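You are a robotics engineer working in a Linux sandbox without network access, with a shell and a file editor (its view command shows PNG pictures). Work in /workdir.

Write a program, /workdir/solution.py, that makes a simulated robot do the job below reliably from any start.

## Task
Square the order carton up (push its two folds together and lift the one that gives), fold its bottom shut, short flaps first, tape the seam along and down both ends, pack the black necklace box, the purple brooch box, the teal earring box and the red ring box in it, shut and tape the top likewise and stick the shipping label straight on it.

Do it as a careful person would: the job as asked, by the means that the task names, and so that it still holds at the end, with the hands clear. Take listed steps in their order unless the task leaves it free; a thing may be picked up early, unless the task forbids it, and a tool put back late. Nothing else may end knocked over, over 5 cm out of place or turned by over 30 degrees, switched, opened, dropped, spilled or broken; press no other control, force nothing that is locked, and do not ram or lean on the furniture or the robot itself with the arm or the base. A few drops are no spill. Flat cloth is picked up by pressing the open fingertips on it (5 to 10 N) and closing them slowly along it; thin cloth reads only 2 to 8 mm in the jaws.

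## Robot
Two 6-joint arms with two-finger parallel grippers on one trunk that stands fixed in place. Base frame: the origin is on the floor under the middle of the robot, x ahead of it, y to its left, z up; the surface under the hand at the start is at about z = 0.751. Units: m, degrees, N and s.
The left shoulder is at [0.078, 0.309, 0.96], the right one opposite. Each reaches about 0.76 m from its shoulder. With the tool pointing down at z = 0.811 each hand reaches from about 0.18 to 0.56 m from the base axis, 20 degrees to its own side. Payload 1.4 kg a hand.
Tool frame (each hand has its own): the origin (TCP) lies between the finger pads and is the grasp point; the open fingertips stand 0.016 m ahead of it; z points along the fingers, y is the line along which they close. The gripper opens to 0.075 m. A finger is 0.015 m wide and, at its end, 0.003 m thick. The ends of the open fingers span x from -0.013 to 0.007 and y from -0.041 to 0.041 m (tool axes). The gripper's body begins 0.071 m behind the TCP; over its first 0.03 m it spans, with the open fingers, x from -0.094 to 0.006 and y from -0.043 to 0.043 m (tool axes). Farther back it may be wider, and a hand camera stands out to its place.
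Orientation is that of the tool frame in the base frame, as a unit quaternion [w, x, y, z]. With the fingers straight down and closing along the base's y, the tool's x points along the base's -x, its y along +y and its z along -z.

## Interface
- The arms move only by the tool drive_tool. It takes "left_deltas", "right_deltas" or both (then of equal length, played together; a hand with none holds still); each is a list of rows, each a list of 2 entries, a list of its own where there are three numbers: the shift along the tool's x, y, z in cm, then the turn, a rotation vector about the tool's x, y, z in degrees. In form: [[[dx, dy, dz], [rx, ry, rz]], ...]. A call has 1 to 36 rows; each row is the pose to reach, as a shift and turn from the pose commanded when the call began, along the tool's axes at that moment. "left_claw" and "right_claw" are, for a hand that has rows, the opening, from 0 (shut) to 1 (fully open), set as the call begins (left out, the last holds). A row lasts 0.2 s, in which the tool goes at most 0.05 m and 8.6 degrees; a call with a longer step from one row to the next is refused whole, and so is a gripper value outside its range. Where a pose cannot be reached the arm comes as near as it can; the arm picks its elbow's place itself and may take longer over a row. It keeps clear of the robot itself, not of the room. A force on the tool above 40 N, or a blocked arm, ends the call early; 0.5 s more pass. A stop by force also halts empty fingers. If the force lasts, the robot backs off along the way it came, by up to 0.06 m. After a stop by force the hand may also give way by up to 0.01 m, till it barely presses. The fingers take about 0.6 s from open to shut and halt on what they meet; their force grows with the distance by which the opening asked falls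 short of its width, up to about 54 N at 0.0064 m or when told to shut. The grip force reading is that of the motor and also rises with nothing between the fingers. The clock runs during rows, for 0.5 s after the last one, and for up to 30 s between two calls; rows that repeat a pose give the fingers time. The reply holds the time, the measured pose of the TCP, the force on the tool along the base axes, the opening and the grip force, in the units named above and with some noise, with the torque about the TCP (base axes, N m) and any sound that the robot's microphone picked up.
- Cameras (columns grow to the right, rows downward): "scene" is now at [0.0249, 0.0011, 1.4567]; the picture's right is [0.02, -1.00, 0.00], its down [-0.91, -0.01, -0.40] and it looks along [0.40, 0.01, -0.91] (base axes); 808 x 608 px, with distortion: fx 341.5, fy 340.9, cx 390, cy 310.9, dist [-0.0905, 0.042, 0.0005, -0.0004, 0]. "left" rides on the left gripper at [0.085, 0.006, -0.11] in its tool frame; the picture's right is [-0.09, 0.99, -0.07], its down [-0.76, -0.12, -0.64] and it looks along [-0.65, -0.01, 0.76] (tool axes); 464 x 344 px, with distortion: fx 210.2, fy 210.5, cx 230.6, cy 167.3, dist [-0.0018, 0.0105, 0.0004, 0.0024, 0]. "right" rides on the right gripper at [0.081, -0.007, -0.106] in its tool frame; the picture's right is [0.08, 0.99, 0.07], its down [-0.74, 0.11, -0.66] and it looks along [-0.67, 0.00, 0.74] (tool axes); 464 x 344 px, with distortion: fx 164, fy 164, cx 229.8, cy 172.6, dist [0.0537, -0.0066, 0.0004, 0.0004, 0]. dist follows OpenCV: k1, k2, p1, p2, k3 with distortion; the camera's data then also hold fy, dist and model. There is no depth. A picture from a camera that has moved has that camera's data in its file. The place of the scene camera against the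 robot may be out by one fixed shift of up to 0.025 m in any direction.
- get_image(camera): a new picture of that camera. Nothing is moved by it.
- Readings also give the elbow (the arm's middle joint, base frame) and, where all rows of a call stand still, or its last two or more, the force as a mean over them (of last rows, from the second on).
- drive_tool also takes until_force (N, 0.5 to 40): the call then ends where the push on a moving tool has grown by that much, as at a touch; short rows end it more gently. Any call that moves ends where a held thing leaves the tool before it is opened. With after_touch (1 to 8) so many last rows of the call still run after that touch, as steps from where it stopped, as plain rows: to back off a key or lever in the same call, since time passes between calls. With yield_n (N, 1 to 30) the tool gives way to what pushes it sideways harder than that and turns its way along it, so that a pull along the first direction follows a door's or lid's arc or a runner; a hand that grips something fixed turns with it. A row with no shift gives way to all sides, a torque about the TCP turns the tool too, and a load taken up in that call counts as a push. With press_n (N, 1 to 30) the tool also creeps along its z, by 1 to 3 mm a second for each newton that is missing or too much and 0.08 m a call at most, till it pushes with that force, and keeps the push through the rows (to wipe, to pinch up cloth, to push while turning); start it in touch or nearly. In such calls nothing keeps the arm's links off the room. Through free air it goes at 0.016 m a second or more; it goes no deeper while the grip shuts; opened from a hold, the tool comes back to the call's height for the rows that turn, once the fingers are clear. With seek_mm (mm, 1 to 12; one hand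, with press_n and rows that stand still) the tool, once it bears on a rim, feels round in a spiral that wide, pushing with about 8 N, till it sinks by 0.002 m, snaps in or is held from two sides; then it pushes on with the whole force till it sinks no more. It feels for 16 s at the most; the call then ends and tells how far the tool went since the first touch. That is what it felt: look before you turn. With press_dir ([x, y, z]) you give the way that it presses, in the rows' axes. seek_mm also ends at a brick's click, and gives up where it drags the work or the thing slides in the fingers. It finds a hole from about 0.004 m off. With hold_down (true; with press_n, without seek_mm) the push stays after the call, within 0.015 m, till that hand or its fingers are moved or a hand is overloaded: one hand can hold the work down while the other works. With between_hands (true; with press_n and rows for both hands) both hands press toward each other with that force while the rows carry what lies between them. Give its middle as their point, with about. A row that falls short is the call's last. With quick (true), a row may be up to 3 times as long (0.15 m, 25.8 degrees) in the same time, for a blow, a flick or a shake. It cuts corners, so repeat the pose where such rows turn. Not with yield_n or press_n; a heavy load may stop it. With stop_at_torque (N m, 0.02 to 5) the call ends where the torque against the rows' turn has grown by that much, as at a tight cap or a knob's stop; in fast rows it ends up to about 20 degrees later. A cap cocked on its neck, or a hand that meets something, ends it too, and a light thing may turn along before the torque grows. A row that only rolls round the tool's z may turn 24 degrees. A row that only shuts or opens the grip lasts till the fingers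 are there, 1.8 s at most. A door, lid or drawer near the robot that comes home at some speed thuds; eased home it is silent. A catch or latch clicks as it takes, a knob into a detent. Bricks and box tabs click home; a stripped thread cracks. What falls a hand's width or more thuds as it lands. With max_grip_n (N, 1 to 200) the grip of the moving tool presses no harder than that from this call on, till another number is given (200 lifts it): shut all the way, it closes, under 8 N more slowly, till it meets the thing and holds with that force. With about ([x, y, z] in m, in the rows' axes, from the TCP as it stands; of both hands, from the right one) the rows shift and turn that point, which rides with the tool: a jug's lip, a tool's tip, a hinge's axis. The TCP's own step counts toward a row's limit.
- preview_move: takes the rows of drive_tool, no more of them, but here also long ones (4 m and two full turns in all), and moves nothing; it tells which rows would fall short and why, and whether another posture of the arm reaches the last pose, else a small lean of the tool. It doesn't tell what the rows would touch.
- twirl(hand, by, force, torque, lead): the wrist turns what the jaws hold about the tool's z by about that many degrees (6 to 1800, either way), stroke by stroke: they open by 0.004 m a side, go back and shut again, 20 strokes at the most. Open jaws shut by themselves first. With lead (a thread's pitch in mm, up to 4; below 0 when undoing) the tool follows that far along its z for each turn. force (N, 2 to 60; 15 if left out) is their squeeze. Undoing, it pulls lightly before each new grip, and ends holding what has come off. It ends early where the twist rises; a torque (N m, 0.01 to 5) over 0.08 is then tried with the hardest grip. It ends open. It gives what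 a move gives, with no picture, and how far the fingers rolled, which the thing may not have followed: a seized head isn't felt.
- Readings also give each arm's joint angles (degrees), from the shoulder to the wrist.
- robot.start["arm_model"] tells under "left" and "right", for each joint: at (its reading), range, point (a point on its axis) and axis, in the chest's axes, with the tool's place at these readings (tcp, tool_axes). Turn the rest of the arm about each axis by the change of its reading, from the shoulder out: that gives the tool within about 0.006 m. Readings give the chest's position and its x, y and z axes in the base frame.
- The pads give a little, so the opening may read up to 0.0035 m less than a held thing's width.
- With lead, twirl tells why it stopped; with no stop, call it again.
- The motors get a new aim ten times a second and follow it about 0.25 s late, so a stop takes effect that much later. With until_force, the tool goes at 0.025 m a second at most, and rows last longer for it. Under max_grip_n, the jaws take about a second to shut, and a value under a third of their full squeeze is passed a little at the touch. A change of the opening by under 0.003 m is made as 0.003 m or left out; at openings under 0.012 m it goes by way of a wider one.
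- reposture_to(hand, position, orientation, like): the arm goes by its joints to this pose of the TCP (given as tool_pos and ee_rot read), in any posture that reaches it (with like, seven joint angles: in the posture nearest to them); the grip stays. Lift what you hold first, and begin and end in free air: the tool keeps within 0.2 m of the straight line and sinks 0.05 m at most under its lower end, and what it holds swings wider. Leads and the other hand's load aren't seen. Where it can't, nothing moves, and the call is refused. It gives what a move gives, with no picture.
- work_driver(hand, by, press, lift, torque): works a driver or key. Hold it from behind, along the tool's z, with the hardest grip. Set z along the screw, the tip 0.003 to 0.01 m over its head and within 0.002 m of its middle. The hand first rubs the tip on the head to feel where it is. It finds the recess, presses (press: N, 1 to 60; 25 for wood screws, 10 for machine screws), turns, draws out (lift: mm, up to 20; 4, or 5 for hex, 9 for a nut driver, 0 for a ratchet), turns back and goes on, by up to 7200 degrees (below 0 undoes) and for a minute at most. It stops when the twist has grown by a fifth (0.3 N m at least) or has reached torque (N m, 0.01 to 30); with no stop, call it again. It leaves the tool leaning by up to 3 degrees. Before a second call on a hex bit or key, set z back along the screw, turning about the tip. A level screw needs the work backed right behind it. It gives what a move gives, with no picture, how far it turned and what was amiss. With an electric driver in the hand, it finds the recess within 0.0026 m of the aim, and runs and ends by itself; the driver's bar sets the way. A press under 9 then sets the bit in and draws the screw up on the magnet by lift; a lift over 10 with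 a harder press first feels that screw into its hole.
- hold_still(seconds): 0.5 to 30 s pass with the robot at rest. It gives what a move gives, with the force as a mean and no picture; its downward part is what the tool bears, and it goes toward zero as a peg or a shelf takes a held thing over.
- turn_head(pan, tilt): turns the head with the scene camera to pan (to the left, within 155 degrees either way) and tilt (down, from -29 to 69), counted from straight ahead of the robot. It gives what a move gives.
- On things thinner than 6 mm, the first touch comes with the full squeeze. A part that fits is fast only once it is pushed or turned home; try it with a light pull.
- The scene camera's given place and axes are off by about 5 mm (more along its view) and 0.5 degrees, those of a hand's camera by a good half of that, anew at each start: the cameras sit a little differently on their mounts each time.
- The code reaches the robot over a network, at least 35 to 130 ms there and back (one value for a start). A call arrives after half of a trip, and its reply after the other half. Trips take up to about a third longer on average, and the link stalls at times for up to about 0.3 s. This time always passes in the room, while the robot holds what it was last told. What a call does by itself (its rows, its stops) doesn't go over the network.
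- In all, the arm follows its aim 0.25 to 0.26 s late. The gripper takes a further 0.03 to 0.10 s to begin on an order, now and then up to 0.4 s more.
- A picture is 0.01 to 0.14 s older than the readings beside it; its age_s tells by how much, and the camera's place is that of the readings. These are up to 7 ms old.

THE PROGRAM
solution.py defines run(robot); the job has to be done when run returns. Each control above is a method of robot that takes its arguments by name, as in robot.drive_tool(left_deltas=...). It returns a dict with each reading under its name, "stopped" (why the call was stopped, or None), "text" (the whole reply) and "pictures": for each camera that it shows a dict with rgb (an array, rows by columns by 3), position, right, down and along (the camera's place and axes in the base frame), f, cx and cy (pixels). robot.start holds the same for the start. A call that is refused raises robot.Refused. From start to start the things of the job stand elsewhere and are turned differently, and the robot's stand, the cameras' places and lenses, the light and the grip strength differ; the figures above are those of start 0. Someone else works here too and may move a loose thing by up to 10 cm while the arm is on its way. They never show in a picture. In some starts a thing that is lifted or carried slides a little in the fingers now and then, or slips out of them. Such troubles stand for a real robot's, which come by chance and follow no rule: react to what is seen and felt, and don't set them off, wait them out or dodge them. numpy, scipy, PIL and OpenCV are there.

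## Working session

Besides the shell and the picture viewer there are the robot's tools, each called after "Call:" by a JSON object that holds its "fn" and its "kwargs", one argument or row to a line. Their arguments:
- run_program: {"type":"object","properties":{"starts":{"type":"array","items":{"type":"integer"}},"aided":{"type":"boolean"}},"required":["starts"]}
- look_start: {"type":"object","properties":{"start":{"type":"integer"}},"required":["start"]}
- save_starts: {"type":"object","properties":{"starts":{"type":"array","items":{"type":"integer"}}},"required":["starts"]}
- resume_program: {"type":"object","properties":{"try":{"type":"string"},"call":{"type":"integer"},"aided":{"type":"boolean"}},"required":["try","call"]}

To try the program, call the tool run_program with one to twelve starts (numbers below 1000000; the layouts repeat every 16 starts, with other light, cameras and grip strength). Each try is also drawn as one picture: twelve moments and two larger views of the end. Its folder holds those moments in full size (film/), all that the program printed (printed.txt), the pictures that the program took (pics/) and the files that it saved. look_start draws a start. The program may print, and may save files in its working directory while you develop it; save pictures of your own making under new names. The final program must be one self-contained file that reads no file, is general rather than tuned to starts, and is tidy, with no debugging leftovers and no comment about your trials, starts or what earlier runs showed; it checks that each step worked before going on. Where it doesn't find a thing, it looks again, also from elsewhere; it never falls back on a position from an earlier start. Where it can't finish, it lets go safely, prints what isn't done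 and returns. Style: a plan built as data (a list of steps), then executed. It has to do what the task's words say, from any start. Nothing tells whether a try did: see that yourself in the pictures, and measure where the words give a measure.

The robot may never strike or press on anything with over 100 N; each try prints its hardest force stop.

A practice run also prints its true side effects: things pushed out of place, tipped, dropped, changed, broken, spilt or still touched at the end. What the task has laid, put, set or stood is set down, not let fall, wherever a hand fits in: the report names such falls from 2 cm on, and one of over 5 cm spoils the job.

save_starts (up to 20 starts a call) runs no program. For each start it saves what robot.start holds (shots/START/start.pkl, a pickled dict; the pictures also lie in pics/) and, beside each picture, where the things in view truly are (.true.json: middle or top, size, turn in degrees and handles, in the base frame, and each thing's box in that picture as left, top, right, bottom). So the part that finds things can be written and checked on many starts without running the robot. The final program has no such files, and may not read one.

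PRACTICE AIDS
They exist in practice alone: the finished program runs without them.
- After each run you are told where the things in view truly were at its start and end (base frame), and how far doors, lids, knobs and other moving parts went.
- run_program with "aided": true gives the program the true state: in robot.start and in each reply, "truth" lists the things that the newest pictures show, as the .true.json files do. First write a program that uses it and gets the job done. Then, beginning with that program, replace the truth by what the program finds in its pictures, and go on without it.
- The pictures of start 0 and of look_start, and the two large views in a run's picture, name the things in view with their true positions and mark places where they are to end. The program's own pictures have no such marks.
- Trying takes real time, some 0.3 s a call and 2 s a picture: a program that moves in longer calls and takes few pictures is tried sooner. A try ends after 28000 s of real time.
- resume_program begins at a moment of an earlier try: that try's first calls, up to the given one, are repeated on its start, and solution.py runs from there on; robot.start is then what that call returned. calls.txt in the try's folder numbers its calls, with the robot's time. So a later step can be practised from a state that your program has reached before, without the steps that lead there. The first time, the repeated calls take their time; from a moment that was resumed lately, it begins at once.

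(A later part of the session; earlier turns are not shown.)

Call:
{"fn": "run_program", "kwargs": {
  "starts": [24,25,26,27,28,29,30,31],
  "aided": true
}}

```text
start 24: the program ran to its end; ended at 40 s after 43 calls; force stops 0; side effects: none; picture: runs/061_start24/film.png
truly, at the start (base frame, m): black necklace box middle [0.324, 0.234, 0.769], turned 12.0 degrees; order carton inside top [0.322, -0.15, 0.831], turned -109.0 degrees; purple brooch box middle [0.278, 0.08, 0.771], turned -103.0 degrees; teal earring box middle [0.394, 0.107, 0.77], turned -87.0 degrees; red ring box middle [0.402, 0.187, 0.775], turned -79.0 degrees; shipping label middle [0.527, 0.104, 0.83], turned -89.0 degrees; order carton left bottom flap middle [0.297, -0.106, 0.763], turned to 0.0 degrees (shut 90.0, open 0.0); order carton front bottom flap middle [0.283, -0.136, 0.757], turned to 0.0 degrees (shut 90.0, open 0.0); order carton left wall middle [0.373, -0.133, 0.763], turned to 2.0 degrees (shut 90.0, open 0.0); order carton back bottom flap middle [0.235, -0.273, 0.765], turned to 0.0 degrees (shut 90.0, open 0.0); order carton back wall middle [0.314, -0.3, 0.765], turned to 178.0 degrees (shut 90.0, open 0.0); order carton left top flap middle [0.449, -0.159, 0.763], turned to 0.0 degrees (shut 90.0, open 0.0); order carton front top flap middle [0.442, -0.191, 0.757], turned to 0.0 degrees (shut 90.0, open 0.0); order carton back top flap middle [0.394, -0.328, 0.765], turned to 0.0 degrees (shut 90.0, open 0.0); flower brooch middle [0.481, 0.504, 0.76], turned -178.0 degrees; order slip middle [0.487, 0.38, 0.755], turned -99.0 degrees
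truly, at the end (base frame, m): shipping label middle [0.527, 0.104, 0.83], turned -89.0 degrees; order slip middle [0.487, 0.38, 0.755], turned -99.0 degrees; flower brooch middle [0.481, 0.504, 0.76], turned -178.0 degrees; order carton right top flap middle [0.38, -0.358, 0.759], turned to -0.0 degrees (shut 90.0, open 0.0); order carton back wall middle [0.314, -0.3, 0.765], turned to 178.0 degrees (shut 90.0, open 0.0); order carton back top flap middle [0.394, -0.328, 0.765], turned to 0.0 degrees (shut 90.0, open 0.0); red tape gun middle [0.485, -0.463, 0.784], turned 15.0 degrees; bead bracelet middle [0.497, 0.604, 0.761]; gift box lid middle [0.611, 0.504, 0.782], turned -175.0 degrees; gift box middle [0.611, 0.504, 0.77], turned -175.0 degrees; hang tag middle [0.616, 0.379, 0.755], turned -83.0 degrees; bracelet sleeve middle [0.585, -0.693, 0.761], turned -88.0 degrees; eyelet press lever middle [0.76, 0.485, 1.01], turned to -0.0 degrees (shut 0.0, open 50.0); paid stamp middle [0.636, 0.62, 0.791], turned -88.0 degrees; order carton front top flap middle [0.442, -0.191, 0.757], turned to 0.0 degrees (shut 90.0, open 0.0)
truly, parts that move: order carton left bottom flap turns from 90 (shut) to 0 (open) degrees: 0 at the start, 0 to 0 on the way, 0 at the end; order carton front bottom flap turns from 90 (shut) to 0 (open) degrees: 0 at the start, 0 to 0 on the way, 0 at the end; order carton left wall turns from 90 (shut) to 0 (open) degrees: 2 at the start, 2 to 2 on the way, 2 at the end; order carton back bottom flap turns from 90 (shut) to 0 (open) degrees: 0 at the start, 0 to 0 on the way, 0 at the end; order carton back wall turns from 90 (shut) to 0 (open) degrees: 178 at the start, 178 to 178 on the way, 178 at the end; order carton left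 top flap turns from 90 (shut) to 0 (open) degrees: 0 at the start, 0 to 0 on the way, 0 at the end; order carton front top flap turns from 90 (shut) to 0 (open) degrees: 0 at the start, 0 to 0 on the way, 0 at the end; order carton back top flap turns from 90 (shut) to 0 (open) degrees: 0 at the start, 0 to 0 on the way, 0 at the end

start 25: the program ran to its end; ended at 40 s after 43 calls; force stops 0; side effects: none; picture: runs/061_start25/film.png
truly, at the start (base frame, m): black necklace box middle [0.378, 0.26, 0.759], turned -107.0 degrees; order carton inside top [0.454, -0.064, 0.82], turned -124.0 degrees; purple brooch box middle [0.32, 0.173, 0.761], turned -134.0 degrees; teal earring box middle [0.445, 0.169, 0.76], turned -94.0 degrees; red ring box middle [0.498, 0.29, 0.765], turned -102.0 degrees; shipping label middle [0.582, 0.181, 0.82], turned -88.0 degrees; order carton back bottom flap middle [0.339, -0.162, 0.755], turned to 0.0 degrees (shut 90.0, open 0.0); order carton right bottom flap middle [0.324, -0.191, 0.749], turned to -0.0 degrees (shut 90.0, open 0.0); order carton front bottom flap middle [0.419, -0.041, 0.746], turned to 0.0 degrees (shut 90.0, open 0.0); order carton left bottom flap middle [0.44, -0.016, 0.752], turned to 0.0 degrees (shut 90.0, open 0.0); order carton back wall middle [0.409, -0.208, 0.755], turned to 178.0 degrees (shut 90.0, open 0.0); order carton left wall middle [0.507, -0.061, 0.752], turned to 2.0 degrees (shut 90.0, open 0.0); label feeder middle [0.608, 0.182, 0.782], turned -88.0 degrees; order carton back top flap middle [0.479, -0.255, 0.755], turned to 0.0 degrees (shut 90.0, open 0.0); order carton front top flap middle [0.559, -0.134, 0.746], turned to 0.0 degrees (shut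 90.0, open 0.0); order carton left top flap middle [0.575, -0.105, 0.752], turned to 0.0 degrees (shut 90.0, open 0.0)
truly, at the end (base frame, m): order carton middle [0.489, -0.088, 0.746], turned -124.0 degrees; black necklace box middle [0.378, 0.26, 0.759], turned -107.0 degrees; order carton inside top [0.454, -0.064, 0.82], turned -124.0 degrees; teal earring box middle [0.445, 0.169, 0.76], turned -94.0 degrees; red ring box middle [0.498, 0.29, 0.765], turned -102.0 degrees; shipping label middle [0.582, 0.181, 0.82], turned -88.0 degrees; order slip middle [0.583, 0.474, 0.745], turned -90.0 degrees; flower brooch middle [0.577, 0.584, 0.749], turned -180.0 degrees; order carton right top flap middle [0.458, -0.28, 0.749], turned to -0.0 degrees (shut 90.0, open 0.0); order carton right wall middle [0.391, -0.236, 0.749], turned to 2.0 degrees (shut 90.0, open 0.0); red tape gun middle [0.548, -0.391, 0.774], turned 27.0 degrees; label feeder middle [0.608, 0.182, 0.782], turned -88.0 degrees; order carton back wall middle [0.409, -0.208, 0.755], turned to 178.0 degrees (shut 90.0, open 0.0); order carton back top flap middle [0.479, -0.255, 0.755], turned to 0.0 degrees (shut 90.0, open 0.0)
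truly, parts that move: order carton back bottom flap turns from 90 (shut) to 0 (open) degrees: 0 at the start, 0 to 0 on the way, 0 at the end; order carton right bottom flap turns from 90 (shut) to 0 (open) degrees: -0 at the start, -0 to -0 on the way, -0 at the end; order carton front bottom flap turns from 90 (shut) to 0 (open) degrees: 0 at the start, 0 to 0 on the way, 0 at the end; order carton left bottom flap turns from 90 (shut) to 0 (open) degrees: 0 at the start, 0 to 0 on the way, 0 at the end; order carton back wall turns from 90 (shut) to 0 (open) degrees: 178 at the start, 178 to 178 on the way, 178 at the end; order carton left wall turns from 90 (shut) to 0 (open) degrees: 2 at the start, 2 to 2 on the way, 2 at the end; order carton back top flap turns from 90 (shut) to 0 (open) degrees: 0 at the start, 0 to 0 on the way, 0 at the end; order carton front top flap turns from 90 (shut) to 0 (open) degrees: 0 at the start, 0 to 0 on the way, 0 at the end

start 26: the program ran to its end; ended at 37 s after 43 calls; force stops 0; side effects: none; picture: runs/061_start26/film.png
truly, at the start (base frame, m): order carton middle [0.531, -0.232, 0.758], turned -111.0 degrees; black necklace box middle [0.4, 0.118, 0.77], turned 75.0 degrees; order carton inside top [0.492, -0.217, 0.832], turned -111.0 degrees; purple brooch box middle [0.342, -0.016, 0.772], turned 149.0 degrees; teal earring box middle [0.52, -0.013, 0.771], turned -88.0 degrees; red ring box middle [0.525, 0.101, 0.776], turned -51.0 degrees; shipping label middle [0.628, -0.027, 0.831], turned -96.0 degrees; order carton back bottom flap middle [0.399, -0.336, 0.766], turned to 0.0 degrees (shut 90.0, open 0.0); order carton front bottom flap middle [0.452, -0.201, 0.758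], turned to 0.0 degrees (shut 90.0, open 0.0); order carton left bottom flap middle [0.468, -0.172, 0.764], turned to 0.0 degrees (shut 90.0, open 0.0); order carton back wall middle [0.478, -0.367, 0.766], turned to 178.0 degrees (shut 90.0, open 0.0); order carton left wall middle [0.543, -0.202, 0.764], turned to 2.0 degrees (shut 90.0, open 0.0); order carton back top flap middle [0.556, -0.398, 0.766], turned to 0.0 degrees (shut 90.0, open 0.0); order carton front top flap middle [0.609, -0.263, 0.758], turned to 0.0 degrees (shut 90.0, open 0.0); order carton left top flap middle [0.618, -0.232, 0.764], turned to 0.0 degrees (shut 90.0, open 0.0); flower brooch middle [0.639, 0.374, 0.761], turned 174.0 degrees
truly, at the end (base frame, m): order carton middle [0.531, -0.232, 0.758], turned -111.0 degrees; black necklace box middle [0.4, 0.118, 0.77], turned 75.0 degrees; teal earring box middle [0.52, -0.013, 0.771], turned -88.0 degrees; red ring box middle [0.525, 0.101, 0.776], turned -51.0 degrees; shipping label middle [0.628, -0.027, 0.831], turned -96.0 degrees; order carton right bottom flap middle [0.391, -0.368, 0.76], turned to -0.0 degrees (shut 90.0, open 0.0); order carton back bottom flap middle [0.399, -0.336, 0.766], turned to 0.0 degrees (shut 90.0, open 0.0); red tape gun middle [0.499, -0.57, 0.785], turned -3.0 degrees; order carton back wall middle [0.478, -0.367, 0.766], turned to 178.0 degrees (shut 90.0, open 0.0); order carton back top flap middle [0.556, -0.398, 0.766], turned to 0.0 degrees (shut 90.0, open 0.0); flower brooch middle [0.639, 0.374, 0.761], turned 174.0 degrees; order carton front bottom flap middle [0.452, -0.201, 0.758], turned to 0.0 degrees (shut 90.0, open 0.0); bead bracelet middle [0.67, 0.471, 0.762]; order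 slip middle [0.635, 0.253, 0.756], turned -50.0 degrees
truly, parts that move: order carton back bottom flap turns from 90 (shut) to 0 (open) degrees: 0 at the start, 0 to 0 on the way, 0 at the end; order carton front bottom flap turns from 90 (shut) to 0 (open) degrees: 0 at the start, 0 to 0 on the way, 0 at the end; order carton left bottom flap turns from 90 (shut) to 0 (open) degrees: 0 at the start, 0 to 0 on the way, 0 at the end; order carton back wall turns from 90 (shut) to 0 (open) degrees: 178 at the start, 178 to 178 on the way, 178 at the end; order carton left wall turns from 90 (shut) to 0 (open) degrees: 2 at the start, 2 to 2 on the way, 2 at the end; order carton back top flap turns from 90 (shut) to 0 (open) degrees: 0 at the start, 0 to 0 on the way, 0 at the end; order carton front top flap turns from 90 (shut) to 0 (open) degrees: 0 at the start, 0 to 0 on the way, 0 at the end; order carton left top flap turns from 90 (shut) to 0 (open) degrees: 0 at the start, 0 to 0 on the way, 0 at the end

start 27: the program ran to its end; ended at 38 s after 43 calls; force stops 0; side effects: none; picture: runs/061_start27/film.png
truly, at the start (base frame, m): black necklace box middle [0.503, 0.251, 0.767], turned 124.0 degrees; order carton inside top [0.503, -0.051, 0.829], turned -135.0 degrees; purple brooch box middle [0.437, 0.131, 0.769], turned 19.0 degrees; teal earring box middle [0.532, 0.101, 0.768], turned -110.0 degrees; red ring box middle [0.6, 0.167, 0.773], turned -106.0 degrees; shipping label middle [0.689, 0.095, 0.828], turned -95.0 degrees; order carton back bottom flap middle [0.371, -0.123, 0.763], turned to 0.0 degrees (shut 90.0, open 0.0); order carton back wall middle [0.431, -0.183, 0.763], turned to 178.0 degrees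 (shut 90.0, open 0.0); order carton front bottom flap middle [0.474, -0.021, 0.755], turned to 0.0 degrees (shut 90.0, open 0.0); order carton left bottom flap middle [0.499, 0.0, 0.761], turned to 0.0 degrees (shut 90.0, open 0.0); order carton back top flap middle [0.49, -0.242, 0.763], turned to 0.0 degrees (shut 90.0, open 0.0); order carton left wall middle [0.556, -0.057, 0.761], turned to 2.0 degrees (shut 90.0, open 0.0); order carton front top flap middle [0.593, -0.14, 0.755], turned to 0.0 degrees (shut 90.0, open 0.0); order carton left top flap middle [0.613, -0.114, 0.761], turned to 0.0 degrees (shut 90.0, open 0.0)
truly, at the end (base frame, m): black necklace box middle [0.503, 0.251, 0.767], turned 124.0 degrees; order carton inside top [0.503, -0.051, 0.829], turned -135.0 degrees; purple brooch box middle [0.437, 0.131, 0.769], turned 19.0 degrees; teal earring box middle [0.532, 0.101, 0.768], turned -110.0 degrees; red ring box middle [0.6, 0.167, 0.773], turned -106.0 degrees; shipping label middle [0.689, 0.095, 0.828], turned -95.0 degrees; red tape gun middle [0.549, -0.452, 0.782], turned 15.0 degrees; order carton right top flap middle [0.465, -0.263, 0.757], turned to -0.0 degrees (shut 90.0, open 0.0); order carton back top flap middle [0.49, -0.242, 0.763], turned to 0.0 degrees (shut 90.0, open 0.0); order carton back wall middle [0.431, -0.183, 0.763], turned to 178.0 degrees (shut 90.0, open 0.0)
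truly, parts that move: order carton back bottom flap turns from 90 (shut) to 0 (open) degrees: 0 at the start, 0 to 0 on the way, 0 at the end; order carton back wall turns from 90 (shut) to 0 (open) degrees: 178 at the start, 178 to 178 on the way, 178 at the end; order carton front bottom flap turns from 90 (shut) to 0 (open) degrees: 0 at the start, 0 to 0 on the way, 0 at the end; order carton left bottom flap turns from 90 (shut) to 0 (open) degrees: 0 at the start, 0 to 0 on the way, 0 at the end; order carton back top flap turns from 90 (shut) to 0 (open) degrees: 0 at the start, 0 to 0 on the way, 0 at the end; order carton left wall turns from 90 (shut) to 0 (open) degrees: 2 at the start, 2 to 2 on the way, 2 at the end; order carton front top flap turns from 90 (shut) to 0 (open) degrees: 0 at the start, 0 to 0 on the way, 0 at the end; order carton left top flap turns from 90 (shut) to 0 (open) degrees: 0 at the start, 0 to 0 on the way, 0 at the end

start 28: the program ran to its end; ended at 39 s after 43 calls; force stops 0; side effects: none; picture: runs/061_start28/film.png
truly, at the start (base frame, m): black necklace box middle [0.356, 0.255, 0.756], turned -67.0 degrees; order carton inside top [0.46, -0.052, 0.817], turned -98.0 degrees; purple brooch box middle [0.378, 0.132, 0.758], turned -14.0 degrees; teal earring box middle [0.491, 0.148, 0.757], turned -79.0 degrees; red ring box middle [0.484, 0.244, 0.762], turned -101.0 degrees; shipping label middle [0.602, 0.173, 0.817], turned -91.0 degrees; order carton back bottom flap middle [0.4, -0.19, 0.752], turned to 0.0 degrees (shut 90.0, open 0.0); order carton left bottom flap middle [0.426, -0.014, 0.749], turned to 0.0 degrees (shut 90.0, open 0.0); order carton front bottom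 flap middle [0.419, -0.046, 0.743], turned to 0.0 degrees (shut 90.0, open 0.0); order carton back wall middle [0.483, -0.201, 0.752], turned to 178.0 degrees (shut 90.0, open 0.0); order carton left wall middle [0.506, -0.025, 0.749], turned to 2.0 degrees (shut 90.0, open 0.0); label feeder middle [0.628, 0.172, 0.779], turned -91.0 degrees; order carton back top flap middle [0.567, -0.212, 0.752], turned to 0.0 degrees (shut 90.0, open 0.0); order carton left top flap middle [0.587, -0.036, 0.749], turned to 0.0 degrees (shut 90.0, open 0.0); order carton front top flap middle [0.586, -0.069, 0.743], turned to 0.0 degrees (shut 90.0, open 0.0)
truly, at the end (base frame, m): order carton middle [0.502, -0.057, 0.743], turned -98.0 degrees; teal earring box middle [0.491, 0.148, 0.757], turned -79.0 degrees; red ring box middle [0.484, 0.244, 0.762], turned -101.0 degrees; shipping label middle [0.602, 0.173, 0.817], turned -91.0 degrees; order slip middle [0.56, 0.454, 0.742], turned -145.0 degrees; flower brooch middle [0.552, 0.572, 0.747], turned -175.0 degrees; order carton right bottom flap middle [0.399, -0.223, 0.746], turned to -0.0 degrees (shut 90.0, open 0.0); order carton back bottom flap middle [0.4, -0.19, 0.752], turned to 0.0 degrees (shut 90.0, open 0.0); order carton right wall middle [0.479, -0.234, 0.746], turned to 2.0 degrees (shut 90.0, open 0.0); red tape gun middle [0.603, -0.416, 0.771], turned 3.0 degrees; order carton back wall middle [0.483, -0.201, 0.752], turned to 178.0 degrees (shut 90.0, open 0.0); bead bracelet middle [0.564, 0.673, 0.748]
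truly, parts that move: order carton back bottom flap turns from 90 (shut) to 0 (open) degrees: 0 at the start, 0 to 0 on the way, 0 at the end; order carton left bottom flap turns from 90 (shut) to 0 (open) degrees: 0 at the start, 0 to 0 on the way, 0 at the end; order carton front bottom flap turns from 90 (shut) to 0 (open) degrees: 0 at the start, 0 to 0 on the way, 0 at the end; order carton back wall turns from 90 (shut) to 0 (open) degrees: 178 at the start, 178 to 178 on the way, 178 at the end; order carton left wall turns from 90 (shut) to 0 (open) degrees: 2 at the start, 2 to 2 on the way, 2 at the end; order carton back top flap turns from 90 (shut) to 0 (open) degrees: 0 at the start, 0 to 0 on the way, 0 at the end; order carton left top flap turns from 90 (shut) to 0 (open) degrees: 0 at the start, 0 to 0 on the way, 0 at the end; order carton front top flap turns from 90 (shut) to 0 (open) degrees: 0 at the start, 0 to 0 on the way, 0 at the end

start 29: the program ran to its end; ended at 37 s after 43 calls; force stops 0; side effects: none; picture: runs/061_start29/film.png
truly, at the start (base frame, m): black necklace box middle [0.342, 0.292, 0.762], turned 154.0 degrees; order carton inside top [0.433, -0.049, 0.824], turned -109.0 degrees; purple brooch box middle [0.351, 0.146, 0.764], turned -119.0 degrees; teal earring box middle [0.481, 0.152, 0.763], turned -81.0 degrees; red ring box middle [0.465, 0.256, 0.768], turned -65.0 degrees; shipping label middle [0.593, 0.178, 0.824], turned -82.0 degrees; order carton back bottom flap middle [0.347, -0.173, 0.758], turned to 0.0 degrees (shut 90.0, open 0.0); order carton front bottom flap middle [0.393, -0.036, 0.75], turned to 0.0 degrees (shut 90.0, open 0.0); order carton left bottom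 flap middle [0.406, -0.006, 0.756], turned to 0.0 degrees (shut 90.0, open 0.0); order carton back wall middle [0.426, -0.2, 0.758], turned to 178.0 degrees (shut 90.0, open 0.0); order carton left wall middle [0.483, -0.032, 0.756], turned to 2.0 degrees (shut 90.0, open 0.0); order carton back top flap middle [0.506, -0.227, 0.758], turned to 0.0 degrees (shut 90.0, open 0.0); order carton front top flap middle [0.552, -0.089, 0.75], turned to 0.0 degrees (shut 90.0, open 0.0); order carton left top flap middle [0.559, -0.057, 0.756], turned to 0.0 degrees (shut 90.0, open 0.0); label feeder middle [0.619, 0.181, 0.786], turned -82.0 degrees; order slip middle [0.563, 0.462, 0.749], turned -134.0 degrees
truly, at the end (base frame, m): order carton middle [0.472, -0.062, 0.75], turned -109.0 degrees; teal earring box middle [0.481, 0.152, 0.763], turned -81.0 degrees; red ring box middle [0.465, 0.256, 0.768], turned -65.0 degrees; shipping label middle [0.593, 0.178, 0.824], turned -82.0 degrees; order slip middle [0.563, 0.462, 0.749], turned -134.0 degrees; flower brooch middle [0.537, 0.578, 0.753], turned -173.0 degrees; order carton right wall middle [0.416, -0.231, 0.752], turned to 2.0 degrees (shut 90.0, open 0.0); order carton right top flap middle [0.493, -0.256, 0.752], turned to -0.0 degrees (shut 90.0, open 0.0); order carton back wall middle [0.426, -0.2, 0.758], turned to 178.0 degrees (shut 90.0, open 0.0); bead bracelet middle [0.546, 0.68, 0.755]; order carton back top flap middle [0.506, -0.227, 0.758], turned to 0.0 degrees (shut 90.0, open 0.0); red tape gun middle [0.611, -0.412, 0.777], turned 11.0 degrees
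truly, parts that move: order carton back bottom flap turns from 90 (shut) to 0 (open) degrees: 0 at the start, 0 to 0 on the way, 0 at the end; order carton front bottom flap turns from 90 (shut) to 0 (open) degrees: 0 at the start, 0 to 0 on the way, 0 at the end; order carton left bottom flap turns from 90 (shut) to 0 (open) degrees: 0 at the start, 0 to 0 on the way, 0 at the end; order carton back wall turns from 90 (shut) to 0 (open) degrees: 178 at the start, 178 to 178 on the way, 178 at the end; order carton left wall turns from 90 (shut) to 0 (open) degrees: 2 at the start, 2 to 2 on the way, 2 at the end; order carton back top flap turns from 90 (shut) to 0 (open) degrees: 0 at the start, 0 to 0 on the way, 0 at the end; order carton front top flap turns from 90 (shut) to 0 (open) degrees: 0 at the start, 0 to 0 on the way, 0 at the end; order carton left top flap turns from 90 (shut) to 0 (open) degrees: 0 at the start, 0 to 0 on the way, 0 at the end

start 30: the program ran to its end; ended at 40 s after 43 calls; force stops 0; side effects: none; picture: runs/061_start30/film.png
truly, at the start (base frame, m): order carton middle [0.487, -0.214, 0.757], turned -106.0 degrees; black necklace box middle [0.437, 0.129, 0.77], turned 14.0 degrees; order carton inside top [0.446, -0.202, 0.831], turned -106.0 degrees; purple brooch box middle [0.405, 0.022, 0.772], turned -95.0 degrees; teal earring box middle [0.542, 0.036, 0.771], turned -88.0 degrees; red ring box middle [0.607, 0.113, 0.776], turned -99.0 degrees; shipping label middle [0.685, -0.004, 0.831], turned -90.0 degrees; order carton back bottom flap middle [0.366, -0.33, 0.766], turned to 0.0 degrees (shut 90.0, open 0.0); order carton front bottom flap middle [0.405, -0.191, 0.757], turned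 to 0.0 degrees (shut 90.0, open 0.0); order carton left bottom flap middle [0.418, -0.16, 0.763], turned to 0.0 degrees (shut 90.0, open 0.0); order carton back wall middle [0.447, -0.353, 0.766], turned to 178.0 degrees (shut 90.0, open 0.0); order carton left wall middle [0.495, -0.182, 0.763], turned to 2.0 degrees (shut 90.0, open 0.0); order carton back top flap middle [0.529, -0.376, 0.766], turned to 0.0 degrees (shut 90.0, open 0.0); order carton front top flap middle [0.568, -0.236, 0.757], turned to 0.0 degrees (shut 90.0, open 0.0); order carton left top flap middle [0.573, -0.204, 0.763], turned to 0.0 degrees (shut 90.0, open 0.0)
truly, at the end (base frame, m): order carton middle [0.487, -0.214, 0.757], turned -106.0 degrees; black necklace box middle [0.437, 0.129, 0.77], turned 14.0 degrees; purple brooch box middle [0.405, 0.022, 0.772], turned -95.0 degrees; teal earring box middle [0.542, 0.036, 0.771], turned -88.0 degrees; red ring box middle [0.607, 0.113, 0.776], turned -99.0 degrees; shipping label middle [0.685, -0.004, 0.831], turned -90.0 degrees; order carton back bottom flap middle [0.366, -0.33, 0.766], turned to 0.0 degrees (shut 90.0, open 0.0); order carton back wall middle [0.447, -0.353, 0.766], turned to 178.0 degrees (shut 90.0, open 0.0); red tape gun middle [0.539, -0.57, 0.785], turned 0.0 degrees; order carton back top flap middle [0.529, -0.376, 0.766], turned to 0.0 degrees (shut 90.0, open 0.0); order carton front bottom flap middle [0.405, -0.191, 0.757], turned to 0.0 degrees (shut 90.0, open 0.0)
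truly, parts that move: order carton back bottom flap turns from 90 (shut) to 0 (open) degrees: 0 at the start, 0 to 0 on the way, 0 at the end; order carton front bottom flap turns from 90 (shut) to 0 (open) degrees: 0 at the start, 0 to 0 on the way, 0 at the end; order carton left bottom flap turns from 90 (shut) to 0 (open) degrees: 0 at the start, 0 to 0 on the way, 0 at the end; order carton back wall turns from 90 (shut) to 0 (open) degrees: 178 at the start, 178 to 178 on the way, 178 at the end; order carton left wall turns from 90 (shut) to 0 (open) degrees: 2 at the start, 2 to 2 on the way, 2 at the end; order carton back top flap turns from 90 (shut) to 0 (open) degrees: 0 at the start, 0 to 0 on the way, 0 at the end; order carton front top flap turns from 90 (shut) to 0 (open) degrees: 0 at the start, 0 to 0 on the way, 0 at the end; order carton left top flap turns from 90 (shut) to 0 (open) degrees: 0 at the start, 0 to 0 on the way, 0 at the end

start 31: the program ran to its end; ended at 39 s after 43 calls; force stops 0; side effects: none; picture: runs/061_start31/film.png
truly, at the start (base frame, m): order carton middle [0.456, -0.072, 0.743], turned -88.0 degrees; black necklace box middle [0.349, 0.254, 0.755], turned 80.0 degrees; order carton inside top [0.414, -0.074, 0.817], turned -88.0 degrees; purple brooch box middle [0.334, 0.165, 0.757], turned -141.0 degrees; teal earring box middle [0.449, 0.18, 0.756], turned -123.0 degrees; red ring box middle [0.473, 0.311, 0.761], turned -74.0 degrees; shipping label middle [0.594, 0.181, 0.816], turned -79.0 degrees; order carton front bottom flap middle [0.372, -0.075, 0.743], turned to 0.0 degrees (shut 90.0, open 0.0); order carton left bottom flap middle [0.374, -0.043, 0.749], turned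 to 0.0 degrees (shut 90.0, open 0.0); order carton back bottom flap middle [0.377, -0.22, 0.751], turned to 0.0 degrees (shut 90.0, open 0.0); order carton left wall middle [0.454, -0.04, 0.749], turned to 2.0 degrees (shut 90.0, open 0.0); order carton back wall middle [0.461, -0.217, 0.751], turned to 178.0 degrees (shut 90.0, open 0.0); order carton left top flap middle [0.535, -0.037, 0.749], turned to 0.0 degrees (shut 90.0, open 0.0); order carton front top flap middle [0.54, -0.069, 0.743], turned to 0.0 degrees (shut 90.0, open 0.0); order carton back top flap middle [0.545, -0.214, 0.751], turned to 0.0 degrees (shut 90.0, open 0.0); flower brooch middle [0.518, 0.578, 0.746], turned -174.0 degrees
truly, at the end (base frame, m): order carton middle [0.456, -0.072, 0.743], turned -88.0 degrees; teal earring box middle [0.449, 0.18, 0.756], turned -123.0 degrees; red ring box middle [0.473, 0.311, 0.761], turned -74.0 degrees; shipping label middle [0.594, 0.181, 0.816], turned -79.0 degrees; order slip middle [0.536, 0.469, 0.741], turned -84.0 degrees; flower brooch middle [0.518, 0.578, 0.746], turned -174.0 degrees; order carton right bottom flap middle [0.381, -0.253, 0.745], turned to -0.0 degrees (shut 90.0, open 0.0); order carton back bottom flap middle [0.377, -0.22, 0.751], turned to 0.0 degrees (shut 90.0, open 0.0); red tape gun middle [0.551, -0.396, 0.77], turned 28.0 degrees; order carton right wall middle [0.462, -0.25, 0.745], turned to 2.0 degrees (shut 90.0, open 0.0); bead bracelet middle [0.527, 0.679, 0.747]; order carton back wall middle [0.461, -0.217, 0.751], turned to 178.0 degrees (shut 90.0, open 0.0); hang tag middle [0.662, 0.463, 0.741], turned -79.0 degrees; gift box lid middle [0.648, 0.587, 0.768], turned -171.0 degrees
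truly, parts that move: order carton front bottom flap turns from 90 (shut) to 0 (open) degrees: 0 at the start, 0 to 0 on the way, 0 at the end; order carton left bottom flap turns from 90 (shut) to 0 (open) degrees: 0 at the start, 0 to 0 on the way, 0 at the end; order carton back bottom flap turns from 90 (shut) to 0 (open) degrees: 0 at the start, 0 to 0 on the way, 0 at the end; order carton left wall turns from 90 (shut) to 0 (open) degrees: 2 at the start, 2 to 2 on the way, 2 at the end; order carton back wall turns from 90 (shut) to 0 (open) degrees: 178 at the start, 178 to 178 on the way, 178 at the end; order carton left top flap turns from 90 (shut) to 0 (open) degrees: 0 at the start, 0 to 0 on the way, 0 at the end; order carton front top flap turns from 90 (shut) to 0 (open) degrees: 0 at the start, 0 to 0 on the way, 0 at the end; order carton back top flap turns from 90 (shut) to 0 (open) degrees: 0 at the start, 0 to 0 on the way, 0 at the end
```

```bash
cd /workdir; grep -H CHECK runs/0[67]*/log.txt | cut -c6-
```

```text
060_start16/log.txt:CHECKPOINT surveyed 0.7464 63 s from 3800 42
060_start17/log.txt:CHECKPOINT surveyed 0.7422 65 s from 3793 42
060_start18/log.txt:CHECKPOINT surveyed 0.7536 61 s from 3790 42
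060_start19/log.txt:CHECKPOINT surveyed 0.7412 57 s from 3784 42
060_start20/log.txt:CHECKPOINT surveyed 0.7416 63 s from 3856 42
060_start21/log.txt:CHECKPOINT surveyed 0.7536 60 s from 3853 42
060_start22/log.txt:CHECKPOINT surveyed 0.7520 59 s from 3863 42
060_start23/log.txt:CHECKPOINT surveyed 0.7498 63 s from 3851 42
061_start24/log.txt:CHECKPOINT surveyed 0.7516 63 s from 4003 42
061_start25/log.txt:CHECKPOINT surveyed 0.7420 53 s from 4077 42
061_start26/log.txt:CHECKPOINT surveyed 0.7540 59 s from 4005 42
061_start27/log.txt:CHECKPOINT surveyed 0.7498 53 s from 4075 42
061_start28/log.txt:CHECKPOINT surveyed 0.7388 55 s from 4075 42
061_start29/log.txt:CHECKPOINT surveyed 0.7464 58 s from 4005 42
061_start30/log.txt:CHECKPOINT surveyed 0.7536 62 s from 4004 42
061_start31/log.txt:CHECKPOINT surveyed 0.7370 55 s from 4079 42
```

```bash
cd /workdir && ls && ls dev && wc -l dev/*.py | tail -80 && cat mk.sh && cat dev/parts.txt
```

```text
dev
lg
mk.sh
pics
runs
sh.py
shots
solution.py
start0
v
ba.py
ba2.py
calib.py
cam.py
dbg.py
dry.py
erect.py
exp1.py
exp10.py
exp11.py
exp12.py
exp13.py
exp14.py
exp15.py
exp16.py
exp17.py
exp18.py
exp19.py
exp2.py
exp20.py
exp21.py
exp22.py
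exp23.py
exp24.py
exp25.py
exp26.py
exp27.py
exp28.py
exp29.py
exp3.py
exp30.py
exp31.py
exp32.py
exp33.py
exp34.py
exp35.py
exp36.py
exp37.py
exp38.py
exp39.py
exp4.py
exp40.py
exp41.py
exp42.py
exp5.py
exp6.py
exp7.py
exp8.py
exp9.py
flaps.py
job.py
kin.py
label.py
lib.py
mont.py
pack.py
parts.txt
prim.py
ref.py
rig.py
room.py
sight_gun.py
tape.py
tcal.py
truesight.py
    48 dev/ba.py
    35 dev/ba2.py
   115 dev/calib.py
   113 dev/cam.py
   168 dev/dbg.py
    32 dev/dry.py
   168 dev/erect.py
    54 dev/exp1.py
    24 dev/exp10.py
    44 dev/exp11.py
    24 dev/exp12.py
    16 dev/exp13.py
    53 dev/exp14.py
    39 dev/exp15.py
    38 dev/exp16.py
    49 dev/exp17.py
    49 dev/exp18.py
    61 dev/exp19.py
    32 dev/exp2.py
    19 dev/exp20.py
    37 dev/exp21.py
    25 dev/exp22.py
    25 dev/exp23.py
    23 dev/exp24.py
     9 dev/exp25.py
    29 dev/exp26.py
    19 dev/exp27.py
    38 dev/exp28.py
    19 dev/exp29.py
    27 dev/exp3.py
    43 dev/exp30.py
    84 dev/exp31.py
    92 dev/exp32.py
    82 dev/exp33.py
    52 dev/exp34.py
    46 dev/exp35.py
    48 dev/exp36.py
    10 dev/exp37.py
    13 dev/exp38.py
    25 dev/exp39.py
    36 dev/exp4.py
    22 dev/exp40.py
    27 dev/exp41.py
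     6 dev/exp42.py
    35 dev/exp5.py
    34 dev/exp6.py
    35 dev/exp7.py
    26 dev/exp8.py
    17 dev/exp9.py
   164 dev/flaps.py
    90 dev/job.py
   135 dev/kin.py
    69 dev/label.py
    55 dev/lib.py
    17 dev/mont.py
   125 dev/pack.py
    50 dev/prim.py
    48 dev/ref.py
   270 dev/rig.py
   292 dev/room.py
    55 dev/sight_gun.py
   108 dev/tape.py
    28 dev/tcal.py
    24 dev/truesight.py
  3695 total
#!/bin/sh
cd /workdir/dev; cat $(cat parts.txt) > ../solution.py; cd ..; cat "$@" >> solution.py; cd /tmp; python3 /workdir/dev/dry.py 2>&1 | tail -${T:-8} | cut -c1-200
kin.py rig.py cam.py calib.py room.py dbg.py
```

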